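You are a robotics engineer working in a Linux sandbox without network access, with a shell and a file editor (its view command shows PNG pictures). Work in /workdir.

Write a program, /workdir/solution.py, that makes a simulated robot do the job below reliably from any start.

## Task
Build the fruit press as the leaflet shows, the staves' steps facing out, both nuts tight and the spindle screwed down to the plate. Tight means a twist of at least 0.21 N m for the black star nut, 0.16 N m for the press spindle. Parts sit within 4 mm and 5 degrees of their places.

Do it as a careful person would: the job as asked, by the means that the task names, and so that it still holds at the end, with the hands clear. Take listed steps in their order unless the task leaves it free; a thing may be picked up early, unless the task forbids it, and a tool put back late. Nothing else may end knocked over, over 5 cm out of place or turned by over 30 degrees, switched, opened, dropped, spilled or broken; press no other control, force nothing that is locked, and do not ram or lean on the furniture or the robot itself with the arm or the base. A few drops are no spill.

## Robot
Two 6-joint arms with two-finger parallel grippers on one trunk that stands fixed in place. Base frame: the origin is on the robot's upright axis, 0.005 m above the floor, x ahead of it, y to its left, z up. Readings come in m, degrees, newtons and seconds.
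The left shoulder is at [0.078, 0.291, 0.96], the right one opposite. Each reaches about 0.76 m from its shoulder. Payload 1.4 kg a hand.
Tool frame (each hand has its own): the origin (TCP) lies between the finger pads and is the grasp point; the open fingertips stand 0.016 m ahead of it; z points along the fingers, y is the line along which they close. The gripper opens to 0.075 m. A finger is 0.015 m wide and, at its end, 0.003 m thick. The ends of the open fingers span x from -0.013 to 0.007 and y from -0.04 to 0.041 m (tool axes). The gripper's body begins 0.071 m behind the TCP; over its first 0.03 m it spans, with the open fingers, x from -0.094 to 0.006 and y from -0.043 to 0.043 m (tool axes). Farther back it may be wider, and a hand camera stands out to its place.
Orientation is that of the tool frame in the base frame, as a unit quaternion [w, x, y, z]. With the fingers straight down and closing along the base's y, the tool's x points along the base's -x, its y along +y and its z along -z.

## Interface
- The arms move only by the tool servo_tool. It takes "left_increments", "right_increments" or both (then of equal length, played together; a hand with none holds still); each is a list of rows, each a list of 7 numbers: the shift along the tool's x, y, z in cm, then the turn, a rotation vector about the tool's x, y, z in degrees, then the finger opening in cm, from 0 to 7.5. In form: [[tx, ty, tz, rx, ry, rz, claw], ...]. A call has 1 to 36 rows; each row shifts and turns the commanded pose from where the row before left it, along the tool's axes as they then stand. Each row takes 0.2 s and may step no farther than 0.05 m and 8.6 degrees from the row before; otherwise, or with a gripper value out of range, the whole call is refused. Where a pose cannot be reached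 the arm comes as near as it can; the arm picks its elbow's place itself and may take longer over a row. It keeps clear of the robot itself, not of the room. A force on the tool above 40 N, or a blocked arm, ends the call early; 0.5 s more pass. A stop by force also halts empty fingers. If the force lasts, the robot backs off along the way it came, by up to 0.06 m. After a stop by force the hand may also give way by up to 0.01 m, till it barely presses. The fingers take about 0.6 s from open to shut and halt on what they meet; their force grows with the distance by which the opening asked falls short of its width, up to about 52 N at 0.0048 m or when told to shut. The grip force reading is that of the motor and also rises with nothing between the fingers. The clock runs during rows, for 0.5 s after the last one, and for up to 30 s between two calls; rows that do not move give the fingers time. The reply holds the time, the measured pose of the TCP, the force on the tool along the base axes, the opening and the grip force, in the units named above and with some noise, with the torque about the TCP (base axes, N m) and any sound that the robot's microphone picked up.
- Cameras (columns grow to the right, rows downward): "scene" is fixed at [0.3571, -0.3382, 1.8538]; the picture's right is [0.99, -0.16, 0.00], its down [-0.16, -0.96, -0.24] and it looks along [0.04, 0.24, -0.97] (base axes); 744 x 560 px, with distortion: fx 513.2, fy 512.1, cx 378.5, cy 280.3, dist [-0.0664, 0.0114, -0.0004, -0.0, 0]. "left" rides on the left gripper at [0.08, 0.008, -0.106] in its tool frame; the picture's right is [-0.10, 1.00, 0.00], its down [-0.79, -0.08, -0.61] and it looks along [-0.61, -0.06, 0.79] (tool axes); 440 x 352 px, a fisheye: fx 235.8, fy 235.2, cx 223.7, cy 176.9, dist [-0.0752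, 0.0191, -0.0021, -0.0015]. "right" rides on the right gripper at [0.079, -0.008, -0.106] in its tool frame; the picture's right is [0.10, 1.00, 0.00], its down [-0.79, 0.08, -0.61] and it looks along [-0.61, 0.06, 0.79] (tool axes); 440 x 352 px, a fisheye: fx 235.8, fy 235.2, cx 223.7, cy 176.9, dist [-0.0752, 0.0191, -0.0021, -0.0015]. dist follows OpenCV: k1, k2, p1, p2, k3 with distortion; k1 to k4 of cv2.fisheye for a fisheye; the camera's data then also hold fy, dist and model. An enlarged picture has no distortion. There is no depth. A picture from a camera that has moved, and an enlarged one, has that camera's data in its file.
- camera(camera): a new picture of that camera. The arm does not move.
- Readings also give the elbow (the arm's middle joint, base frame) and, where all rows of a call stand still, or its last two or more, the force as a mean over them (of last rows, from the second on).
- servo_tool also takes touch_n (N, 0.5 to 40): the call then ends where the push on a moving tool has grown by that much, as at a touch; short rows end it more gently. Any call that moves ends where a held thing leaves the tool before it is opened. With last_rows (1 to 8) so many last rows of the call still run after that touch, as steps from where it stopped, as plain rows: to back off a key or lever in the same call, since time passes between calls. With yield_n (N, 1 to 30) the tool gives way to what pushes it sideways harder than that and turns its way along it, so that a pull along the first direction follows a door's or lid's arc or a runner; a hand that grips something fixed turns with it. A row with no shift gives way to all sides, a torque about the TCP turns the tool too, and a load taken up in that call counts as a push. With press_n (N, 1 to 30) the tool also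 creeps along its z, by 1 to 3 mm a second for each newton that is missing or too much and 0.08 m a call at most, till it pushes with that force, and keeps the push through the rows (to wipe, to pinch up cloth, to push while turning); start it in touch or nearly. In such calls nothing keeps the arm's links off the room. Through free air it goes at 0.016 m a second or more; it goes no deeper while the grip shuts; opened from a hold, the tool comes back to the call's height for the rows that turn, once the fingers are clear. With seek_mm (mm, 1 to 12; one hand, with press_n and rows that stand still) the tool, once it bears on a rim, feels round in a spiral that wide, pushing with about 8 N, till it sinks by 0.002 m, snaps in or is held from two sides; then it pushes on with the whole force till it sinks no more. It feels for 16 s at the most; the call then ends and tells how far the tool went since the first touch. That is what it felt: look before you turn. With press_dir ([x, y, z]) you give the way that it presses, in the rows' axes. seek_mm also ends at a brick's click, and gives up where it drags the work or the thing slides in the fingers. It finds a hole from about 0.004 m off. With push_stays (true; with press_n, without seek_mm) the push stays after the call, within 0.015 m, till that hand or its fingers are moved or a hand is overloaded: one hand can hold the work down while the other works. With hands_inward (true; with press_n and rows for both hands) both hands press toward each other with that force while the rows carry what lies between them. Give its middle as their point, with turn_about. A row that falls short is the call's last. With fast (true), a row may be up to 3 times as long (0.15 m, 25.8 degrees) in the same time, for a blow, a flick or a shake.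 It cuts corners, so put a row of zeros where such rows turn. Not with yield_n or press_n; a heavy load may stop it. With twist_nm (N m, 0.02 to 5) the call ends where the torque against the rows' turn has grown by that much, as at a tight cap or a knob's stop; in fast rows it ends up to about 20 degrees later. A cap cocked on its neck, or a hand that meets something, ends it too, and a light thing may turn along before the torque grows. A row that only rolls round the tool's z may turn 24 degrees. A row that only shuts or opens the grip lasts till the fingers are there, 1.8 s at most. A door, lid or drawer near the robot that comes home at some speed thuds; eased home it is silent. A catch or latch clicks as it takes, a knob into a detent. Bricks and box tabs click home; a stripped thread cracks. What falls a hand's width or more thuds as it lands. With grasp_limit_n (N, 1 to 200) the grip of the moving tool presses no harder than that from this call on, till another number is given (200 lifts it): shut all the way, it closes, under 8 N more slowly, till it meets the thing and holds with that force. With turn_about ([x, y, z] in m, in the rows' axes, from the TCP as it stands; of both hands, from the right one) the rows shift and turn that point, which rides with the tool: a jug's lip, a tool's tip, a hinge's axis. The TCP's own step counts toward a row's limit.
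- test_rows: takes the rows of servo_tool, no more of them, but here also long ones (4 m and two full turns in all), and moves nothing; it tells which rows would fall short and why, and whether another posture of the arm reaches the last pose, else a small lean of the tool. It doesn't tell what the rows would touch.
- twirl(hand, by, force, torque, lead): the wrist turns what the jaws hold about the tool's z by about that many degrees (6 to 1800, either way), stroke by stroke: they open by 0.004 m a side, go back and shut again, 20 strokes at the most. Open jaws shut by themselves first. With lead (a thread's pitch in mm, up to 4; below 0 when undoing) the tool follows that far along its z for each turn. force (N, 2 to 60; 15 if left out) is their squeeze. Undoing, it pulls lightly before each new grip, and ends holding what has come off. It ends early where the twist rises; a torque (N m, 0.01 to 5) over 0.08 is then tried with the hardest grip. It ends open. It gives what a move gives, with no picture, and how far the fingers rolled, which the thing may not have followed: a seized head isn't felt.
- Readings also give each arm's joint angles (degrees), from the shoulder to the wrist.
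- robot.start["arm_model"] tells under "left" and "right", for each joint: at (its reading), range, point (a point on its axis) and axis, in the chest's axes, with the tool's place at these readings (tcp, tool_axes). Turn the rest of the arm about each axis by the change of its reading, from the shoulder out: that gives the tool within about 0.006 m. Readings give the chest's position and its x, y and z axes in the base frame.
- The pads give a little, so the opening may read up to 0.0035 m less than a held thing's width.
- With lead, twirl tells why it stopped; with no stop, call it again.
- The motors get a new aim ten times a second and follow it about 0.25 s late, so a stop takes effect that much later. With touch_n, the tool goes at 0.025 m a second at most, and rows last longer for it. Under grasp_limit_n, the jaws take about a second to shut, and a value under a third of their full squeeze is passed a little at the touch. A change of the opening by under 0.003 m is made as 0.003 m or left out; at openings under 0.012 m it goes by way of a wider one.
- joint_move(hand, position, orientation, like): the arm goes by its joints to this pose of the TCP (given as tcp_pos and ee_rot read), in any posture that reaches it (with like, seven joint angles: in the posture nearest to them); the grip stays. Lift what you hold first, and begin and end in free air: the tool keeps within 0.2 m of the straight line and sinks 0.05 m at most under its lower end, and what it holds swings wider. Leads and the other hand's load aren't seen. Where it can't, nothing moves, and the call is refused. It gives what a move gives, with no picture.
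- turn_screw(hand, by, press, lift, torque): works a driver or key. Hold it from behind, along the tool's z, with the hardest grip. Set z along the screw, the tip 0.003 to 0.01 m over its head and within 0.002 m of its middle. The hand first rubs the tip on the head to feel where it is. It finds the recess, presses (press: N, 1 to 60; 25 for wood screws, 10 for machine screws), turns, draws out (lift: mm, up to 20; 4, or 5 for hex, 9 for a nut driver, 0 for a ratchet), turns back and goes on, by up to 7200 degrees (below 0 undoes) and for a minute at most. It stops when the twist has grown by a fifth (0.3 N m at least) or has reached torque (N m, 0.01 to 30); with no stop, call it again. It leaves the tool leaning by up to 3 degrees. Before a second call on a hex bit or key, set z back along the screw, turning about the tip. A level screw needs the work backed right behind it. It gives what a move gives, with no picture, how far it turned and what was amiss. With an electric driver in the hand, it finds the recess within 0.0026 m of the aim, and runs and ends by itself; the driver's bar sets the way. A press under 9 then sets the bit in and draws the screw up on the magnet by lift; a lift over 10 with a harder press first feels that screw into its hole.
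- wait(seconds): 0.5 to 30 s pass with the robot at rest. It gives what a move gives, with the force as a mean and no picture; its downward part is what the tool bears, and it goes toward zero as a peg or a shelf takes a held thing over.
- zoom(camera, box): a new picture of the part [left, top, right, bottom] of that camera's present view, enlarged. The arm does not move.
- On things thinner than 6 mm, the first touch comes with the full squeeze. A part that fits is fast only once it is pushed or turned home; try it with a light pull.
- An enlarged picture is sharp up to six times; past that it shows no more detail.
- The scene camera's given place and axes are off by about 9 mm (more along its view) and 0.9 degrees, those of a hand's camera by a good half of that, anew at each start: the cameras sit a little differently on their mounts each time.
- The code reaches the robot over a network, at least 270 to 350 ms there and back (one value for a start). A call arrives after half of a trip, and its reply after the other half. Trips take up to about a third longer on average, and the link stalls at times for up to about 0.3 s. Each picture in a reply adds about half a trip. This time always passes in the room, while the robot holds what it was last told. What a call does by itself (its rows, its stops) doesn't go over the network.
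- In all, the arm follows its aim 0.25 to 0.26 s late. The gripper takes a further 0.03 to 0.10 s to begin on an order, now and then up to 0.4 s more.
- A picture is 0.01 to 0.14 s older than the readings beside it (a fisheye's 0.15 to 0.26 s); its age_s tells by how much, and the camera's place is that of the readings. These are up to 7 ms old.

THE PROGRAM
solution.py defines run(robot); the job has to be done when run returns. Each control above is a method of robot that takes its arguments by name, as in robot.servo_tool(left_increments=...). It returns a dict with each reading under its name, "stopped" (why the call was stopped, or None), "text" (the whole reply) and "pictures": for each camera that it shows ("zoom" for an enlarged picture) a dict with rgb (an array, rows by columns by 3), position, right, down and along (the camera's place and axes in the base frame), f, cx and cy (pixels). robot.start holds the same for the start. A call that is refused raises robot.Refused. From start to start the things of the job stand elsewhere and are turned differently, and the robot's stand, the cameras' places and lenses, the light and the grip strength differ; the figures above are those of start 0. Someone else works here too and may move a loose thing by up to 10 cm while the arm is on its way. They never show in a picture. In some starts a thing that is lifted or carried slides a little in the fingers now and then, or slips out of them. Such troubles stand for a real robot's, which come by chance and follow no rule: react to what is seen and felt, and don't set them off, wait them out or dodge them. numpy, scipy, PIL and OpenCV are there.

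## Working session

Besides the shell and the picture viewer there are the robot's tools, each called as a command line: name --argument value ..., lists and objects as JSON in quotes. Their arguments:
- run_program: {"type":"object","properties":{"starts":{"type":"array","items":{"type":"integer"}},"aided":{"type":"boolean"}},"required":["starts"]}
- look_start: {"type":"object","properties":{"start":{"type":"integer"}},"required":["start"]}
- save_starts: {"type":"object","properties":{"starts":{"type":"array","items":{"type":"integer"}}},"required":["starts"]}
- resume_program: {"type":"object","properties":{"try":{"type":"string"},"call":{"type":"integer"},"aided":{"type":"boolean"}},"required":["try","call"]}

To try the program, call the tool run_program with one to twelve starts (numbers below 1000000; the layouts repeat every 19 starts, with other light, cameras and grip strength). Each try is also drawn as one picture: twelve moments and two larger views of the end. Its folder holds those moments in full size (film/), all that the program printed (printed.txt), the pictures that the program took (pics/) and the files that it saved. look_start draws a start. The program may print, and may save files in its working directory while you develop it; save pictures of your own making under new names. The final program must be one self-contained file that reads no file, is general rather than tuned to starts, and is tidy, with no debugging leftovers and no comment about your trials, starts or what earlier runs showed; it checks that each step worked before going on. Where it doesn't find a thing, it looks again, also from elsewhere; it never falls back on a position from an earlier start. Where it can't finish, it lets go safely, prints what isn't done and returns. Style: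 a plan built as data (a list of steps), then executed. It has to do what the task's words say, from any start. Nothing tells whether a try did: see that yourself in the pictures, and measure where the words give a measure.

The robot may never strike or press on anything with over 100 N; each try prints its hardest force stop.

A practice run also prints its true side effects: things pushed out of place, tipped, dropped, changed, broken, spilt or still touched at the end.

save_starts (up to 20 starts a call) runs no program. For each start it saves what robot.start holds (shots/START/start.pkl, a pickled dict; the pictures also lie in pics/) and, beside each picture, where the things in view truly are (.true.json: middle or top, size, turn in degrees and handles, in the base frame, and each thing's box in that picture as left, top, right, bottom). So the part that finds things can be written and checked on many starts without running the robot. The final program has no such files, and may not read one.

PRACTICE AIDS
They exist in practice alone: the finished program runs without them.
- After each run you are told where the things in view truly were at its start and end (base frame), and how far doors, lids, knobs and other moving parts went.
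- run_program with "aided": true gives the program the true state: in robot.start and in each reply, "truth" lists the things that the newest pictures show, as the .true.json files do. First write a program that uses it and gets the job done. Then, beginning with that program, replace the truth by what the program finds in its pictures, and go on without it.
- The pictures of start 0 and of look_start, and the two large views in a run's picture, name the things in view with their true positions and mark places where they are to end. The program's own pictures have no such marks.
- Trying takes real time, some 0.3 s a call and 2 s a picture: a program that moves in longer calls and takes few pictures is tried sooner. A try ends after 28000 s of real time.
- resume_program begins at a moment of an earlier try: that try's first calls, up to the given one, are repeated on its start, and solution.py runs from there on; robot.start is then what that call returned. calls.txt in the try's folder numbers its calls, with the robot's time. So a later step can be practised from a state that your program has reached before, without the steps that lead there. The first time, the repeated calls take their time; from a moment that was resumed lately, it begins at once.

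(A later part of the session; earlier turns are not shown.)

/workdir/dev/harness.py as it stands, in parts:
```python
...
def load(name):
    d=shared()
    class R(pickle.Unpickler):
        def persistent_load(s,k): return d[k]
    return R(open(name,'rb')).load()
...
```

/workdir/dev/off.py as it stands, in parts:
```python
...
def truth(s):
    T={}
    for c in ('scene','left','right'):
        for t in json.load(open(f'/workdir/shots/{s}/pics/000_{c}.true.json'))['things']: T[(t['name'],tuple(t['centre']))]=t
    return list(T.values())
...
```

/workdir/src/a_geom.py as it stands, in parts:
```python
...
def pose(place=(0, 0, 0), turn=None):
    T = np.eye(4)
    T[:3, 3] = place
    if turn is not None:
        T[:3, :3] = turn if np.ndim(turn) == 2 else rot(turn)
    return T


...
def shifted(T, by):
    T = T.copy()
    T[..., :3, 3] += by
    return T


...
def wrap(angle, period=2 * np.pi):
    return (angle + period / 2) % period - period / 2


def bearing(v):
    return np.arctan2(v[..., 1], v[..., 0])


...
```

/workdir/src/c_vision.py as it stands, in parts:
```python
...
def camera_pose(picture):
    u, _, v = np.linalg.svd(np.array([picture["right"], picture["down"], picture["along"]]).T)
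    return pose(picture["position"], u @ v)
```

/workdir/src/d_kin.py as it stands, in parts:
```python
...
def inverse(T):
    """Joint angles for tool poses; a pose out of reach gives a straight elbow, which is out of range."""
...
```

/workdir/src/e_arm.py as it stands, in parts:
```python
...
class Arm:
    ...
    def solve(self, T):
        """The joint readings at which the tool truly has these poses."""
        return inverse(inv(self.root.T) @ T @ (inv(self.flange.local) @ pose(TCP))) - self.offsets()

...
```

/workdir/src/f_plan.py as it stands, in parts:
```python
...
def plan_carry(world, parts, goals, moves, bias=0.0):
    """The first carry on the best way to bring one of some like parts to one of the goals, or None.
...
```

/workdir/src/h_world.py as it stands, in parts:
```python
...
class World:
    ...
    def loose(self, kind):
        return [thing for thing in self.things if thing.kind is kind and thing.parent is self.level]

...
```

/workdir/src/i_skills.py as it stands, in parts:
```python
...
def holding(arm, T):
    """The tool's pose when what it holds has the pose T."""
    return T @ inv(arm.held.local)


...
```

```bash
cd /workdir && cat dev/harness.py dev/runner_all.py dev/off.py dev/det.py dev/plans.py dev/top.py dev/ed.py dev/jobcost.py lg ov.py; cat solution.py; ls runs dev/sv shots
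```

```text
"""development runner: builds module `press` from src, logs, saves checkpoints"""
import sys,os,types,glob,pickle,time,traceback,shutil
for k in ('OMP_NUM_THREADS','OPENBLAS_NUM_THREADS'): os.environ[k]='1'
import numpy as np, cv2
cv2.setNumThreads(1)
np.set_printoptions(precision=2,suppress=True,linewidth=220)
S={'calls':0,'time':0,'out':None,'fits':0,'truth':None,'robot':None,'pics':True,'t0':time.time()}
def LOG(*a):
    print(f"[{S['calls']} {S['time']:.0f}]",*[round(float(x),3) if isinstance(x,float) else x for x in a],file=S['out'],flush=True)
def overlay(view,found=None,size=420,bodies=None):
    sc=size/max(view.size)
    im=cv2.resize(view.rgb[:,:,::-1],None,fx=sc,fy=sc,interpolation=cv2.INTER_CUBIC)
    if bodies is not None:
        R=P.Rendering(view,[b for b in dict.fromkeys([*bodies,*view.blockers]) if view.shows(b)]); found=[(P.Edges(R,b,4,500),0,0) for b in bodies if b in R.placed]
    for e,*_ in found:
        if e.view is not view or not len(e.points): continue
        l,g,b=e.match(1.5); uv=(view.pixels(l)+.5)*sc-.5
        for p,w in zip(np.clip(uv,-9,9999),b): cv2.circle(im,(int(p[0]*16),int(p[1]*16)),10,(255,255,0) if w>.5 else (255,0,255),-1,cv2.LINE_AA,4)
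    return im
def sheet(ims,cols,name):
    H=max(i.shape[0] for i in ims);W=max(i.shape[1] for i in ims);n=-(-len(ims)//cols)
    o=np.zeros((H*n,W*min(cols,len(ims)),3),np.uint8)
    for k,i in enumerate(ims): o[k//cols*H:k//cols*H+i.shape[0],k%cols*W:k%cols*W+i.shape[1]]=i
    cv2.imwrite(name,o)
def DEBUG_FIT(views,found):
    S['last']=views,found
    if S['pics'] and S['out'] and views and not hasattr(views[0],'old') and sys._getframe(2).f_code.co_name!='try_pose':
        S['fits']+=1; sheet([overlay(v,found) for v in views],4,f"o/{S['calls']:04d}_{S['fits']%1000:03d}.jpg")
def build(src='/workdir/src'):
    global P
    P=types.ModuleType('press'); sys.modules['press']=P
    P.__dict__.update(LOG=LOG,DEBUG_FIT=DEBUG_FIT,CHECKPOINT=checkpoint,COMPARE=compare)
    for f in sorted(glob.glob(src+'/[a-z]_*.py')): exec(compile(open(f).read(),f,'exec'),P.__dict__)
    P.View.__getstate__=lambda v:{**v.__dict__,'colour':None}
    def back(v,d): v.__dict__.update(d); v.colour=P.log_colours(v.rgb,v.gain)
    P.View.__setstate__=back
    init=P.View.__init__
    def init2(v,picture,camera,gain): init(v,picture,camera,gain); v.gain=gain
    P.View.__init__=init2
    return P
def shared():
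    d={'robot':S['robot'],'grip':P.GRIPPER_MESH}
    for k,v in P.__dict__.items():
        if isinstance(v,P.Kind): d[k]=v; d[k+'.mesh']=v.mesh
    for i,m in enumerate(P.FINGER_MESHES+P.LINK_MESHES[:4]): d[f'm{i}']=m
    return d
def dump(obj,name):
    ids={id(v):k for k,v in shared().items() if v is not None}
    class W(pickle.Pickler):
        def persistent_id(s,o): return ids.get(id(o))
    with open(name,'wb') as f: W(f).dump(obj)
def load(name):
    d=shared()
    class R(pickle.Unpickler):
        def persistent_load(s,k): return d[k]
    return R(open(name,'rb')).load()
def checkpoint(world,tag,extra=None):
    if S['out']: dump((world,extra,S['calls']),f"ck/{S['calls']:04d}_{S['time']:.1f}_{tag}.pkl"); LOG('CHECKPOINT',tag,'real',round(time.time()-S['t0']),'cpu',round(time.process_time()))
NAMES={'base':'press base','cup':'cup','stave':'stave','black hoop':'black hoop','steel hoop':'steel hoop','plate':'plate','crossbar':'crossbar','nut':'nut','spindle':'spindle'}
def compare(world,things,truth=None,log=LOG):
    """belief against the truth, both taken relative to the base"""
    truth=truth or S['truth']
    if not truth: return
    b=[t for t in truth if 'press base' in t['name']]
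    if b: S['base']=b[0]
    b=S['base']; W=world.base.T; yaw=P.bearing(W[:3,0])
    M=P.yawed(yaw,[*b['centre'][:2],b['foot_top_z'][0]])@P.pose([0,.0298,0])@P.inv(W); out=[]
    for th in things:
        c=[t for t in truth if NAMES.get(th.kind.name,'?') in t['name']]
        if not c: continue
        p=P.apply(M,th.centre()); t=min(c,key=lambda t:P.norm(p-t['centre']))
        e=(p-t['centre'])*1e3,P.wrap(P.bearing(th.T[:3,0])/P.DEG-t['yaw'],360/th.kind.turns)
        log('  truth',th.kind.name,e[0].round(1),'yaw',round(e[1],1),'tilt',round(np.degrees(np.arccos(min(th.T[2,2],1))),1),t['tilt'],'true z',round(1e3*(t['foot_top_z'][0]-b['foot_top_z'][0]))); out.append((th,t,*e))
    return out
class Spy:
    def __init__(s,robot): s._r=robot; s.start=robot.start; s.Refused=robot.Refused; S['truth']=robot.start.get('truth'); S['time']=robot.start.get('time_s',0)
    def __getattr__(s,name):
        def call(**k):
            try: r=getattr(s._r,name)(**k)
            except s.Refused as e: LOG('REFUSED',name,e); raise
            S['calls']+=1; S['time']=r.get('time_s',S['time']); S['truth']=r.pop('truth',S['truth']); S['reply']=r
            if S['out']: print(S['calls'],name,{a:(np.round(b,3).tolist() if 'increments' in a else b) for a,b in k.items()},repr(r['text']),file=S['raw'])
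            if 'left_width' in r:
                extra=[l for l in r['text'].split('\n') if not l.startswith(('left_','right_','chest','time_s','left joints allow','right joints allow'))]
                if extra or r['stopped']: LOG('  !!',name,r['stopped'],extra)
            return r
        return call
def begin(robot,src='/workdir/src'):
    for d in ('o','ck'): os.makedirs(d,exist_ok=True)
    shutil.copytree(src,'src',dirs_exist_ok=True)
    S['out']=open('log.txt','w'); S['raw']=open('raw.txt','w',buffering=1); S['robot']=Spy(robot); return build(os.path.abspath('src')),S['robot']
def resume(name):
    world,extra,S['calls']=load(name); return world,extra
import sys;sys.path.append('/workdir/dev')
import harness as H, traceback
def run(robot):
    P,r=H.begin(robot)
    w=P.World(r)
    try:
        w.survey()
        for k,step in enumerate(P.PLAN):
            step.skill(w,step,P.free_of(w,step)); H.checkpoint(w,f'step{k}')
    except Exception as e:
        H.LOG(traceback.format_exc()); H.checkpoint(w,'crash'); print('CRASH',repr(e))
"""an ideal world for trying plans without the simulator"""
import sys;sys.path.append('/workdir/dev')
import harness as H, pickle, json, numpy as np, time
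P=H.build(); globals().update({k:v for k,v in P.__dict__.items() if not k.startswith('__')})
def truth(s):
    T={}
    for c in ('scene','left','right'):
        for t in json.load(open(f'/workdir/shots/{s}/pics/000_{c}.true.json'))['things']: T[(t['name'],tuple(t['centre']))]=t
    return list(T.values())
class R0:
    Refused=KeyError
    def __init__(s,n): s.start=pickle.load(open(f'/workdir/shots/{n}/start.pkl','rb'))
def world(s):
    w=World(R0(s));b=[t for t in truth(s) if 'base' in t['name']][0]
    w.level.local=yawed(b['yaw']*DEG,[*b['centre'][:2],b['foot_top_z'][0]])@pose([0,.03,0]);w.base=Thing(BASE,w.level.T,w.level)
    w.table=Thing(BENCH,pose([.66,0,w.level.T[2,3]]),w.level);w.things+=[w.base,w.table];return w
from off import *
import glob
from multiprocessing import Pool
loud='-v' in sys.argv
if not loud: P.LOG=lambda *a:None
def one(a):
    if a.isdigit(): s=int(a); f=f'/workdir/dev/sv/{s}.pkl'
    else: f=glob.glob(a+'/ck/*survey.pkl')[0];s=int(a.split('start')[1])
    w,views,_=H.load(f);t=time.process_time()
    w.things=[x for x in w.things if x.kind not in dict(STOCK)]
    w.fit_table(views)
    w.take_stock(views)
    R=H.compare(w,w.things,truth(s),print if loud else lambda *a:None) if s<76 else []
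    print(a,len(views),round(time.process_time()-t,1),'missing',[(k.name,w.missing(k)) for k,_ in STOCK if w.missing(k)],'off',[(th.kind.name,e.round().tolist(),round(y)) for th,t,e,y in R if norm(e)>4.5 or (abs(y)>6 and th.kind.turns<9)],flush=True)
    if '-p' in sys.argv: H.sheet([H.overlay(v,size=400,bodies=w.things[1:]) for v in views[-16:]],4,'v/a.png')
    if a.isdigit(): H.dump((w,None,0),f'/workdir/dev/sv/w{s}.pkl')
args=[a for a in sys.argv[1:] if a[0]!='-'] or [str(s) for s in range(19)]
if len(args)==1: one(args[0])
else: Pool(2).map(one,args,1)
"""walk through the plan with ideal moves"""
from off import *
from multiprocessing import Pool
P.LOG=lambda *a:None
def one(s):
    w,_,_=H.load(f'/workdir/dev/sv/w{s}.pkl'); o=f'{s:2d}'; t=time.time()
    for step in PLAN:
        if step.places is None: continue
        pl=free_places_of(w,step); k=step.kind; bias=0
        sh=[-.024*Y,.04*Z-.024*Y] if k is CUP else [(step.gates[0][0]+25)*MM*Z]
        if k is STAVE: bias=filling_costs(w,k,w.base.T@pl,LIFT); bias-=bias.min()
        o+=' '+(k.name[:2] if k is not STAVE else '')+':'
        if not w.loose(k): o+='?'; continue
        for _ in range(5):
            c=plan_carry(w,w.loose(k),w.base.T@pl,[pose(w.base.T[:3,:3]@x) for x in sh],np.reshape(bias, (-1, 1)) + np.tile(np.where(k.costs < MAKESHIFT, 0, np.inf), 2))
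            if c is None:
                th=min(w.loose(k),key=lambda x:min(norm((x.T-a.root.T)[:2,3]) for a in w.arms))
                o+='FAIL%.2f'%min(norm((th.T-a.root.T)[:2,3]) for a in w.arms); th.put(w.base.T@pl[np.argmin(bias)],w.base); th.place=Frame(th.local,w.base); break
            o+=c.arm.hand[0]+('(%.1f)'%k.costs[c.grasp] if k.costs[c.grasp]>.35 and k not in(BLACK_HOOP,STEEL_HOOP) else '')
            c.thing.put(c.to,w.level if c.goal is None else w.base); c.thing.place=Frame(c.thing.local,w.base)
            if c.goal is not None: break
    return o+' %.0fs'%(time.time()-t)
for o in Pool(2).map(one,[int(a) for a in sys.argv[1:]] or range(19),1): print(o)
from off import *
import cv2
COL={UNKNOWN:(200,200,200),TABLE:(190,220,190),WOOD:(60,130,190),RED:(40,40,200),BLACK:(0,0,0),STEEL:(160,130,130),WHITE:(255,255,255),BRASS:(0,200,220),GREY:(110,100,100)}
def top(w,label='',sc=420):
    im=np.full((int(1.3*sc),int(1.0*sc),3),235,np.uint8); px=lambda p:np.round(np.c_[p[:,0]*sc,(0.6-p[:,1])*sc]*16).astype(np.int32)
    tri=[]
    for t in w.things:
        p=apply(t.T,t.mesh.points)
        tri+=[(p[f,2].mean()-(t.kind is TRUNK)*.17*1-(t.kind is BENCH),p[f],m) for f,m in zip(t.mesh.faces,t.mesh.material)]
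    for z,p,m in sorted(tri,key=lambda a:a[0]): cv2.fillConvexPoly(im,px(p),COL[m],cv2.LINE_AA,4)
    for a in w.arms:
        for r in (.01,.66,.75): cv2.circle(im,tuple(int(v) for v in px(a.root.T[None,:3,3])[0]),int(r*sc*16),(255,120,0),1,cv2.LINE_AA,4)
    cv2.putText(im,str(label),(5,20),0,.7,(0,0,255),2); return im
if __name__=='__main__':
    H.sheet([top(H.load(f'/workdir/dev/sv/w{s}.pkl')[0],s) for s in sys.argv[1:]],4,'/workdir/v/a.png')
def sub(f,a,b):
    f='/workdir/src/'+f if '/' not in f else f
    s=open(f).read(); assert s.count(a)==1,(f,a,s.count(a)); open(f,'w').write(s.replace(a,b))
from off import *
from multiprocessing import Pool
def turns(n,x,y,z,first=0): return yawed(first*DEG+np.arange(n)*2*np.pi/n,np.array([x,y,z])*MM)
JOB=[(CUP,turns(24,0,-132,12.2)[:1],.02),(STAVE,POCKETS,.041),(BLACK_HOOP,turns(2,0,0,76,90),.1),(STEEL_HOOP,turns(2,0,0,133,90),.045),(PLATE,turns(1,0,0,76),.1),(BAR,turns(2,0,0,178),.05),(NUT,turns(24,102,0,194)[:3],.03),(NUT,turns(24,-102,0,194)[:3],.03),(SPINDLE,turns(24,0,0,172)[:3],.05)]
def cost(w,T):
    w.base.put(T,w.level); keep=w.things; w.things=[t for t in keep if not len(t.kind.grasps)]; out=[]
    for kind,places,h in JOB:
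        pl=T@places; mv=[pose(h*Z)]
        if kind is STAVE: out.append('%5.1f'%filling_costs(w,kind,pl,mv).min()); w.things+=[Thing(kind,p,w.base) for p in pl]; continue
        C=np.array([true_costs(w,kind,p,r,LEAST_GAP,mv,w.things) for p,r in zip(pl,rough_costs(w,kind,pl))])
        lean=LEANS[np.arange(C.shape[2])%len(LEANS)]/DEG
        ok=C<C.min()+.5
        out.append('%3.1f'%C.min()); w.things.append(Thing(kind,pl[0],w.base))
    w.things=keep; return ' '.join(out)
def one(s):
    w,_,_=H.load(f'/workdir/dev/sv/w{s}.pkl'); T=w.base.T
    return ' | '.join(f'{s:2d} '+cost(w,shifted(T,-d*w.table.T[:3,0])) for d in (0,.044))
print('cup staves black steel plate bar nut nut spindle')
for o in Pool(2).map(one,range(19)): print(o)
#!/bin/bash
# compact log: lg dir [extra exclusions] [from-pattern] [to-pattern]
grep -v "cand\|nudge${2:+\\|$2}" runs/$1/log.txt | sed -n "/${3:-.}/,/${4:-XXXX}/p" | sed 's/np.int64//g; s/np.float64//g; s/  */ /g; s/\[ /[/g; s/\(\.[0-9][0-9]\)[0-9]*/\1/g' | cut -c1-130 | awk '/\] fit /{f=$0; sub(/.*fit/,"",f); n++; next} {print $0 (n?" |" n "x" f:""); n=0}'
"""stack overlay sheets: ov.py RUN name-prefix..."""
import sys,glob,cv2,numpy as np
ims=[]
for a in sys.argv[2:]:
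    im=cv2.imread(sorted(glob.glob(f'/workdir/runs/{sys.argv[1]}/o/{a}*'))[0]); w=im.shape[1]; n=max(1,int(np.ceil(w/420-.01)))
    for r in range(int(np.ceil(im.shape[0]/420))):
        hh=im.shape[0]//int(np.ceil(im.shape[0]/420))
        ims+=[i for i in (im[r*hh:(r+1)*hh,k*(w//n):(k+1)*(w//n)] for k in range(n)) if i.mean()>3]
cols=min(3,len(ims)); H=max(i.shape[0] for i in ims); o=np.zeros((H*-(-len(ims)//cols),420*cols,3),np.uint8)
for k,i in enumerate(ims): o[k//cols*H:k//cols*H+i.shape[0],k%cols*420:k%cols*420+i.shape[1]]=i
cv2.imwrite('/workdir/v/a.png',o)
import sys;sys.path.append('/workdir/dev')
import harness as H, traceback, numpy as np, glob
def run(robot):
    P,r=H.begin(robot); globals().update({k:v for k,v in P.__dict__.items() if k not in('run',) and not k.startswith('__')})
    w,_=H.resume(glob.glob('/workdir/runs/027_start0/ck/*crash.pkl')[0])
    try:
        a=w.arms[0]; a.grip(.045); a.lift(.025); w.fitted(NUT)[0].tight=True
        for k in range(15,19):
            PLAN[k].skill(w,PLAN[k]); H.checkpoint(w,f'step{k}')
    except Exception as e:
        H.LOG(traceback.format_exc()); H.checkpoint(w,'crash'); print('CRASH',repr(e))
dev/sv:
0.pkl
1.pkl
10.pkl
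11.pkl
12.pkl
13.pkl
14.pkl
15.pkl
16.pkl
17.pkl
18.pkl
2.pkl
3.pkl
4.pkl
5.pkl
6.pkl
7.pkl
8.pkl
9.pkl
w0.pkl
w1.pkl
w10.pkl
w11.pkl
w12.pkl
w13.pkl
w14.pkl
w15.pkl
w16.pkl
w17.pkl
w18.pkl
w2.pkl
w3.pkl
w4.pkl
w5.pkl
w6.pkl
w7.pkl
w8.pkl
w9.pkl

runs:
002_start0
006_start0
007_start0
008_start0
009_start0
009_start14
009_start20
009_start3
010_start0
010_start3
011_start0
011_start3
012_start0
012_start3
013_start0
013_start4
014_start0
014_start4
015_start0
015_start1
015_start2
015_start3
015_start4
015_start5
015_start6
015_start7
015_start8
015_start9
016_start10
016_start11
016_start12
016_start13
016_start14
016_start15
016_start16
016_start17
016_start18
016_start6
017_start0
018_start0
018_start14
018_start3
018_start9
019_start0
019_start14
019_start3
019_start9
020_start14
020_start3
021_start14
022_start0
022_start14
022_start3
022_start9
023_start0
024_start0
025_start0
026_start9
027_start0
028_start0
029_start0
030_start0

shots:
0
1
10
11
12
13
14
15
16
17
18
19
2
20
21
22
23
24
25
26
27
28
29
3
30
31
32
33
34
35
36
37
38
39
4
40
41
42
43
44
45
46
47
48
49
5
50
51
52
53
54
55
56
57
58
59
6
60
61
62
63
64
65
66
67
68
69
7
70
71
72
73
74
75
8
9
```

```bash
cd /workdir && (time python dev/plans.py) 2>&1 | tail -25; python dev/top.py 5 6 7 8 12 13 15 18
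```

```text
 0 cu:r :r :r :l :l :r :lr :ll :lr bl:lr st:rr pl:r cr:r(2.4) nu:l nu:r sp:r 9s
 1 cu:r :r :r :r :l(0.9) :lr :lr :lr(1.6) :lr bl:ll st:rr pl:r cr:l(2.4) nu:r nu:ll sp:r(3.5)r 10s
 2 cu:r :l :l :r :l :l :l :lr :ll bl:l st:rr pl:l cr:l(2.4) nu:r nu:l sp:r 7s
 3 cu:r :r :r :r :r :r :r :lr :lr bl:lr st:r pl:r cr:r(2.4) nu:r nu:r sp:r 6s
 4 cu:r :l :r :r :r :r :lr :l :lr bl:l st:rr pl:r cr:r(2.4) nu:r nu:r sp:r 7s
 5 cu:r :l :r :l :l :l(0.9) :FAIL0.39 :FAIL0.40 :FAIL0.54 bl:FAIL0.71 st:FAIL0.65 pl:l cr:l(2.4) nu:l nu:r sp:r 5s
 6 cu:r :r :r :r :r :r :lr :lr :rr bl:FAIL0.73 st:r pl:r cr:r(3.1)r nu:r nu:r sp:r 8s
 7 cu:r :r :r :l :r :lr :FAIL0.70 :FAIL0.75 :FAIL0.79 bl:FAIL0.75 st:r pl:r cr:? nu:r nu:r sp:rr 7s
 8 cu:r :l :l :r :l :r :lr :l(1.6)r :FAIL0.79 bl:FAIL0.84 st:r pl:r cr:l(1.0) nu:l nu:r sp:r 6s
 9 cu:r :r :l :l :r :l :l :lr :l bl:ll st:r pl:l cr:l(2.4) nu:r nu:l sp:r 7s
10 cu:l :r :r :r :r :r :r :lr :lr bl:lr st:r pl:r cr:r(2.4) nu:r nu:l sp:r 7s
11 cu:r :r :r :r :r :l :l :lr(0.9) :l(1.6)r bl:ll st:rr pl:r cr:r(2.4) nu:l nu:r sp:r(2.5)r 6s
12 cu:l :l :r :r :r :l :r(0.9) :lr :r(2.5)r bl:FAIL0.87 st:r pl:r cr:l(0.4)r nu:r nu:l sp:r(2.5)r 8s
13 cu:l :l :l :r :l :lr :l :ll(1.6) :FAIL0.72 bl:ll st:FAIL0.72 pl:l cr:l(2.4) nu:l nu:r sp:r(3.5)r 6s
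14 cu:r :r :l :l :r :l :lr :lr(1.6) :lr bl:ll st:rr pl:r cr:r(2.4) nu:r nu:l sp:r 8s
15 cu:l :l :r :r :l :l :l :l :lr bl:FAIL0.74 st:r pl:l cr:? nu:l nu:l sp:rr 6s
16 cu:r :r :r :l :l :r :l :lr(1.6) :lr bl:ll st:r pl:r cr:r(2.4) nu:l nu:r sp:r 6s
17 cu:r :l :r :r :l :r :r :lr :l(1.6)r bl:lr st:r pl:l cr:r(2.4) nu:r nu:l sp:r 8s
18 cu:r :r :r :l :r :r :lr :lr(0.9) :FAIL0.75 bl:ll st:rr pl:r cr:r(2.4) nu:r nu:l sp:r(2.5)r 8s

real	1m10.430s
user	2m3.625s
sys	0m7.805s
```

View /workdir/v/a.png

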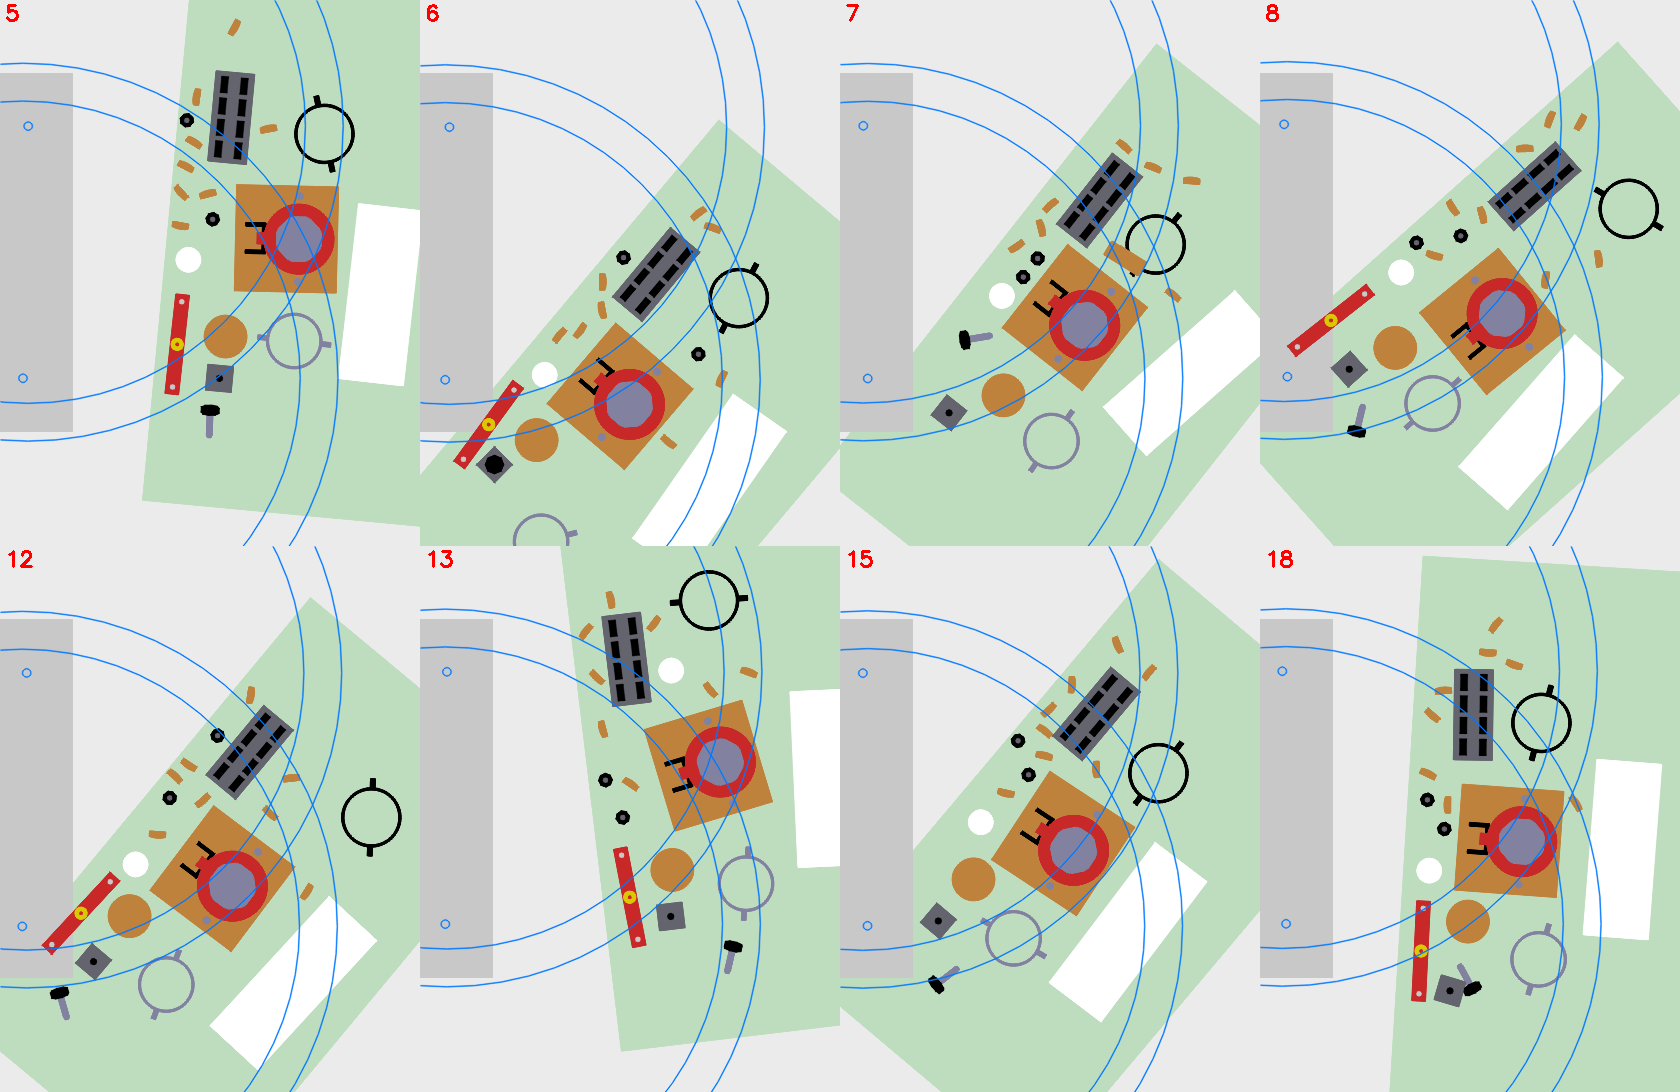

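```bash
cd /workdir && grep -n "!!" runs/022_start3/log.txt | tail -3 | cut -c1-400; tail -12 runs/022_start3/log.txt | cut -c1-150; cat > dev/t.py <<'E'
from off import *
for s in (7,15):
    print(s,[(t['name'],t['centre'],t['yaw']) for t in truth(s) if 'cross' in t['name']])
for s in (1,7,11,15):
    w,_,_=H.load(f'/workdir/dev/sv/w{s}.pkl')
    st=PLAN[-2];k=SPINDLE
    c=plan_carry(w,w.loose(k),w.base.T@st.places,[pose(.05*Z)],np.tile(np.where(k.costs < MAKESHIFT, 0, np.inf), 2)[None])
    print(s,c.thing.T[2,2],c.to[2,2])
for s in (18,7,8,13):
    w,_,_=H.load(f'/workdir/dev/sv/w{s}.pkl')
    for t in w.loose(STAVE):
        d=[(t.T-a.root.T)[:3,3] for a in w.arms]
        if min(norm(x[:2]) for x in d)>.69: print(s,t.T[:3,3],t.T[2,2],[(round(norm(x[:2]),3),round(x[2],3),round(wrap(bearing(t.T[:3,0])-bearing(x),np.pi)/DEG)) for x in d])
E
python dev/t.py; ls runs/015_start7 runs/016_start15
```

```text
530:[594 1037]   !! servo_tool stopped in row 27 (right hand): the held thing left the tool; the commanded pose is now the measured one ['stopped in row 27 (right hand): the held thing left the tool; the commanded pose is now the measured one']
    ~~~~~~~~~^^^^^^^^^^^^^^^^^^^^^^^^^^^^^^^^^^^^
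  File "/workdir/runs/022_start3/src/e_arm.py", line 189, in glide
    self.follow(self.toward(shifted(way, aside)), learn)
    ~~~~~~~~~~~^^^^^^^^^^^^^^^^^^^^^^^^^^^^^^^^^^^^^^^^^
  File "/workdir/runs/022_start3/src/e_arm.py", line 163, in follow
    self.send([*(aims + TRAIL * speed), aims[-1], aims[-1], path[-1] + burden[-1]], **options)
    ~~~~~~~~~^^^^^^^^^^^^^^^^^^^^^^^^^^^^^^^^^^^^^^^^^^^^^^^^^^^^^^^^^^^^^^^^^^^^^^^^^^^^^^^^^
  File "/workdir/runs/022_start3/src/e_arm.py", line 144, in send
    raise Stopped(reading["stopped"])
press.Stopped: stopped in row 27 (right hand): the held thing left the tool; the commanded pose is now the measured one

[595 1038] CHECKPOINT crash real 990 cpu 57
7 [('red crossbar', [0.183, -0.317, 0.755], -141.0)]
15 [('red crossbar', [0.161, -0.219, 0.746], -138.0)]
[0 0]   plan spindle 10.6 [np.int64(0), np.int64(104), np.int64(184)] right 392 lean 48 4
1 0.23229374328313637 0.2554457579357905
[0 0]   plan spindle 3.6 [np.int64(0), np.int64(4), np.int64(141)] right 171 lean -24 4
7 0.24630443374933164 0.2554457579357905
[0 0]   plan spindle 8.55 [np.int64(0), np.int64(87), np.int64(171)] right 277 lean 42 15
11 0.2606554241270877 1.0
[0 0]   plan spindle 4.64 [np.int64(0), np.int64(4), np.int64(105)] right 173 lean -12 3
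15 0.22122070941542415 0.2554457579357905
18 [ 0.75 -0.01  0.74] 1.0 [(np.float64(0.767), np.float64(-0.222), -33), (np.float64(0.748), np.float64(-0.22), -80)]
7 [0.74 0.2  0.74] 1.0 [(np.float64(0.697), np.float64(-0.215), -13), (np.float64(0.846), np.float64(-0.213), -58)]
7 [ 0.79 -0.1   0.74] 1.0 [(np.float64(0.84), np.float64(-0.215), -10), (np.float64(0.754), np.float64(-0.213), -53)]
7 [0.84 0.17 0.74] 1.0 [(np.float64(0.793), np.float64(-0.215), 5), (np.float64(0.904), np.float64(-0.213), -36)]
7 [ 0.72 -0.04  0.77] -0.16812750777319882 [(np.float64(0.745), np.float64(-0.192), 87), (np.float64(0.703), np.float64(-0.191), 38)]
8 [ 0.81 -0.01  0.74] 1.0 [(np.float64(0.815), np.float64(-0.222), -59), (np.float64(0.793), np.float64(-0.222), 77)]
8 [0.76 0.31 0.74] 1.0 [(np.float64(0.707), np.float64(-0.222), 61), (np.float64(0.924), np.float64(-0.222), 21)]
13 [0.78 0.3  0.75] 1.0 [(np.float64(0.719), np.float64(-0.211), -20), (np.float64(0.94), np.float64(-0.211), -59)]
runs/015_start7:
calls.txt
ck
film
film.png
log.txt
o
pics
printed.txt
solution.py
src

runs/016_start15:
calls.txt
ck
film
film.png
log.txt
o
pics
printed.txt
solution.py
src
```

```bash
cd /workdir && ./lg 022_start3 "settle\|File\|\^\^" "CHECKPOINT step8" | cut -c1-140 | head -40; sed -n 590,596p runs/022_start3/calls.txt | cut -c1-200
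```

```text
[541 937] CHECKPOINT step8 real 881 cpu 51
[541 937] plan black hoop 4.12 [(0), (27), (211)] left 66 lean 30 3
[546 949] truth black hoop [1.4 0. -1.8] yaw -0.0 tilt 0.0 0 true z 0 |1x 2 (0.85, 318)
[552 959] gripped black hoop 3.0 3.4 |1x 1 (0.84, 223)
[555 962] truth black hoop [1.2 -0.1 -0.8] yaw 0.2 tilt 1.5 2 true z 24 |1x 2 (0.85, 408)
[555 962] in hand [-1.03 0.04 -0.3 0.55 -0.38 0.53]
[567 980] truth black hoop [1.8 0.9 -1.8] yaw 0.0 tilt 0.0 0 true z 0 |2x 2 (0.86, 430)
[567 980] plan black hoop 0.1 [(0), (1)] right 11 lean 42 2
[572 990] truth black hoop [1.3 0.8 -1.8] yaw -0.5 tilt 0.0 0 true z 0 |1x 2 (0.81, 307)
[580 1005] gripped black hoop 9.2 9.6 |1x 1 (0.75, 157)
[583 1008] truth black hoop [1.4 -0.4 -0.1] yaw -0.1 tilt 3.0 3 true z 11 |1x 2 (0.81, 417)
[583 1008] in hand [0.64 0.02 0.28 0.25 0.01 -0.45]
[587 1025] watch inf [((1.06), (0))] 0.23 -0.22
[593 1025] seen [-35.35 166.75 139.08 14.99 13.92 25.12] 0.73 |7x 3 (0.57, 670) (0.73, 446)
[593 1025] truth black hoop [-0.5 -0.2 -0.4] yaw 0.3 tilt 20.3 21 true z 178
[594 1037] !! servo_tool stopped in row 27 (right hand): the held thing left the tool; the commanded pose is now the measured one 
[595 1038] Traceback (most recent call last):
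 step.skill(w,step,P.free_of(w,step)); H.checkpoint(w,f'step{k}')
 fitting.lower(step.gates, step.degrees)
 self.line_up(height * MM, mm, degrees)
 arm.glide(self.tool_at((height + 0.00) * Z))
 self.follow(self.toward(shifted(way, aside)), learn)
 self.send([*(aims + TRAIL * speed), aims[-1], aims[-1], path[-1] + burden[-1]], **options)
 raise Stopped(reading["stopped"])
press.Stopped: stopped in row 27 (right hand): the held thing left the tool; the commanded pose is now the measured one

[595 1038] CHECKPOINT crash real 990 cpu 57
590 1026.5 s zoom
591 1027.5 s zoom
592 1027.9 s zoom
593 1028.4 s zoom
594 1036.8 s servo_tool
595 1037.8 s joint_move
```

```bash
cd /workdir && sed -n 580,588p runs/022_start3/calls.txt | cut -c1-200; grep -n "^\[58[3-7]" runs/022_start3/log.txt | cut -c1-200; grep -n "!!\|REFUSED" runs/022_start*/log.txt | cut -c1-200 | head; sed -n '/def send/,/def follow/p' runs/022_start3/src/e_arm.py; sed -n '/def fetch/,/^class/p' runs/022_start3/src/i_skills.py | head -22; ls runs/022_start3/pics | tail -12
```

```text
580 1004.6 s servo_tool
581 1007.6 s servo_tool
582 1007.9 s zoom
583 1008.4 s zoom
584 1017.2 s servo_tool
585 1018.4 s joint_move
586 1024.3 s servo_tool
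587 1025.3 s joint_move
588 1025.6 s zoom
517:[583 1008]    fit 2 (0.81, 417)
518:[583 1008]   truth black hoop [ 1.4 -0.4 -0.1] yaw -0.1 tilt 3.0 3 true z 11
519:[583 1008]   in hand [ 0.64  0.02  0.28  0.25  0.01 -0.45]
520:[587 1025]   watch inf [(np.float64(1.0664036932729033), np.int64(0))] 0.239 -0.227
runs/022_start3/log.txt:530:[594 1037]   !! servo_tool stopped in row 27 (right hand): the held thing left the tool; the commanded pose is now the measured one ['stopped in row 27 (right hand): the he
    def send(self, aims, **options):
        rows = []
        for aim in np.clip(aims, *JOINT_RANGE):
            step = twist(inv(forward(self.aim)) @ forward(aim))
            count = int(max(norm(step[:3]) / 0.046, norm(step[3:]) / (8 * DEG))) + 1
            way = forward(np.linspace(self.aim, aim, count + 1))
            for A, B in zip(way, way[1:]):
                rows.append([*(twist(inv(A) @ B) / np.repeat([0.01, DEG], 3)).tolist(), float(self.opening * 100)])
            self.aim = aim
        for k in range(0, len(rows), 36):
            reading = self.robot.servo_tool(**{self.hand + "_increments": rows[k:k + 36]}, **options)
            if reading["stopped"]:
                self.note(reading)
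                self.regain()
                raise Stopped(reading["stopped"])
        self.note(reading)

    def regain(self):
        """Set the motors' aim to where the arm stands: it drifts over many rows, and is unknown after a stop."""
        self.aim = self.q + self.burden(self.q)
        T = READING_ROOT[self.hand] @ forward(self.aim)
        with contextlib.suppress(self.robot.Refused):
            self.note(self.robot.joint_move(
                hand=self.hand, position=T[:3, 3].tolist(), orientation=np.roll(Rotation.from_matrix(T[:3, :3]).as_quat(), 1).tolist(),
                like=np.insert((self.aim * MIRROR[self.hand] + READING_ZERO) / DEG, 2, 0).tolist()))

    def follow(self, path, learn=True, extra=0.0, **options):
def fetch(world, kind, places, shifts, bias=0.0):
    """Get a part in hand so that it can be brought to one of some places on the press; gives the arm and the place."""
    moves = [pose(world.base.T[:3, :3] @ shift) for shift in shifts]
    for _ in range(6):
        carry = plan_carry(world, world.loose(kind), world.base.T @ places, moves, bias)
        if carry is None:
            raise Trouble(f"no hand can bring the {kind.name} to its place")
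        pick_up(world, carry)
        if carry.goal is not None:
            return carry.arm, places[carry.goal]
        put_down(world, carry.arm, carry.to)
    raise Trouble(f"the {kind.name} does not come to hand")


class Fitting:
641_zoom.json
641_zoom.png
642_zoom.json
642_zoom.png
643_zoom.json
643_zoom.png
644_zoom.json
644_zoom.png
645_zoom.json
645_zoom.png
646_zoom.json
646_zoom.png
```

```bash
cd /workdir && cat > dev/t.py <<'E'
from off import *
import glob
w,_,_=H.load(glob.glob('/workdir/runs/022_start3/ck/*crash.pkl')[0])
for f in sorted(glob.glob('/workdir/runs/022_start3/pics/6[3-4]*.json'))[2:]:
    p=json.load(open(f)); p=p.get('camera',p) if isinstance(p.get('camera'),dict) else p
    T=camera_pose(p)
    if T[2,3]<1.5: print(f[-13:],T[:3,3],[ (inverse(inv(READING_ROOT[a.hand])@T@inv(a.eye.frame.local))/DEG).round() for a in w.arms])
a=w.arms[1]
print([x.q/DEG for x in w.arms])
for T in PLAN[9].places: print(a.solve(holding(a,w.base.T@shifted(T,.104*Z)))/DEG)
E
python dev/t.py; sed -n '/def insert(/,/^def /p' runs/022_start3/src/i_skills.py;  sed -n '/^class Fitting/,/def look/p' runs/022_start3/src/i_skills.py
```

```text
641_zoom.json [ 0.4  -0.11  1.  ] [array([-49.,  65.,  14.,  81., -55., -56.]), array([25., 17., 96., 10., -3., 19.])]
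642_zoom.json [0.61 0.16 1.05] [array([-19.,  36.,  61.,  41.,  47.,  89.]), array([  45.,   70.,   14.,  138.,   46., -159.])]
644_zoom.json [ 0.4  -0.11  1.  ] [array([-49.,  65.,  14.,  81., -55., -56.]), array([25., 17., 96., 10., -3., 19.])]
645_zoom.json [0.61 0.16 1.05] [array([-19.,  36.,  61.,  41.,  47.,  89.]), array([  45.,   70.,   14.,  138.,   46., -159.])]
[array([-17.76,  36.23,  60.71,  42.7 ,  47.97,  88.81]), array([ 20.4 ,  12.21, 124.5 , -16.4 ,  26.  ,  14.71])]
[ 21.49   9.58 121.17 -12.88  26.56  15.57]
[   5.16   79.59   14.39  140.83  -12.06 -174.18]
def insert(world, step, places, bias=0.0):
    over = (step.gates[0][0] + 25) * MM * Z
    fitting = Fitting(world, *fetch(world, step.kind, places, [over], bias), over)
    fitting.lower(step.gates, step.degrees)
    fitting.leave()


def insert_stave(world, step, places):
class Fitting:
    """A held part on its way into its place on the press, watched by all cameras."""

    def __init__(self, world, arm, place, shift):
        self.world, self.arm, self.thing, self.place = world, arm, arm.held, place
        world.move(arm, arm.solve(self.tool_at(shift)))
        self.eyes = world.watch(arm, self.thing.T[:3, 3] - 0.02 * Z)
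        world.belief.loosen(world.base, (0.3, 0.3, 0), (0, 0, 0.1))
        self.look(0.008)

    def tool_at(self, shift):
        return holding(self.arm, self.world.base.T @ shifted(self.place, shift))

    def off(self):
        return twist(inv(self.world.base.T @ self.place) @ self.thing.T)

    def look(self, reach, slide=1.0):
```

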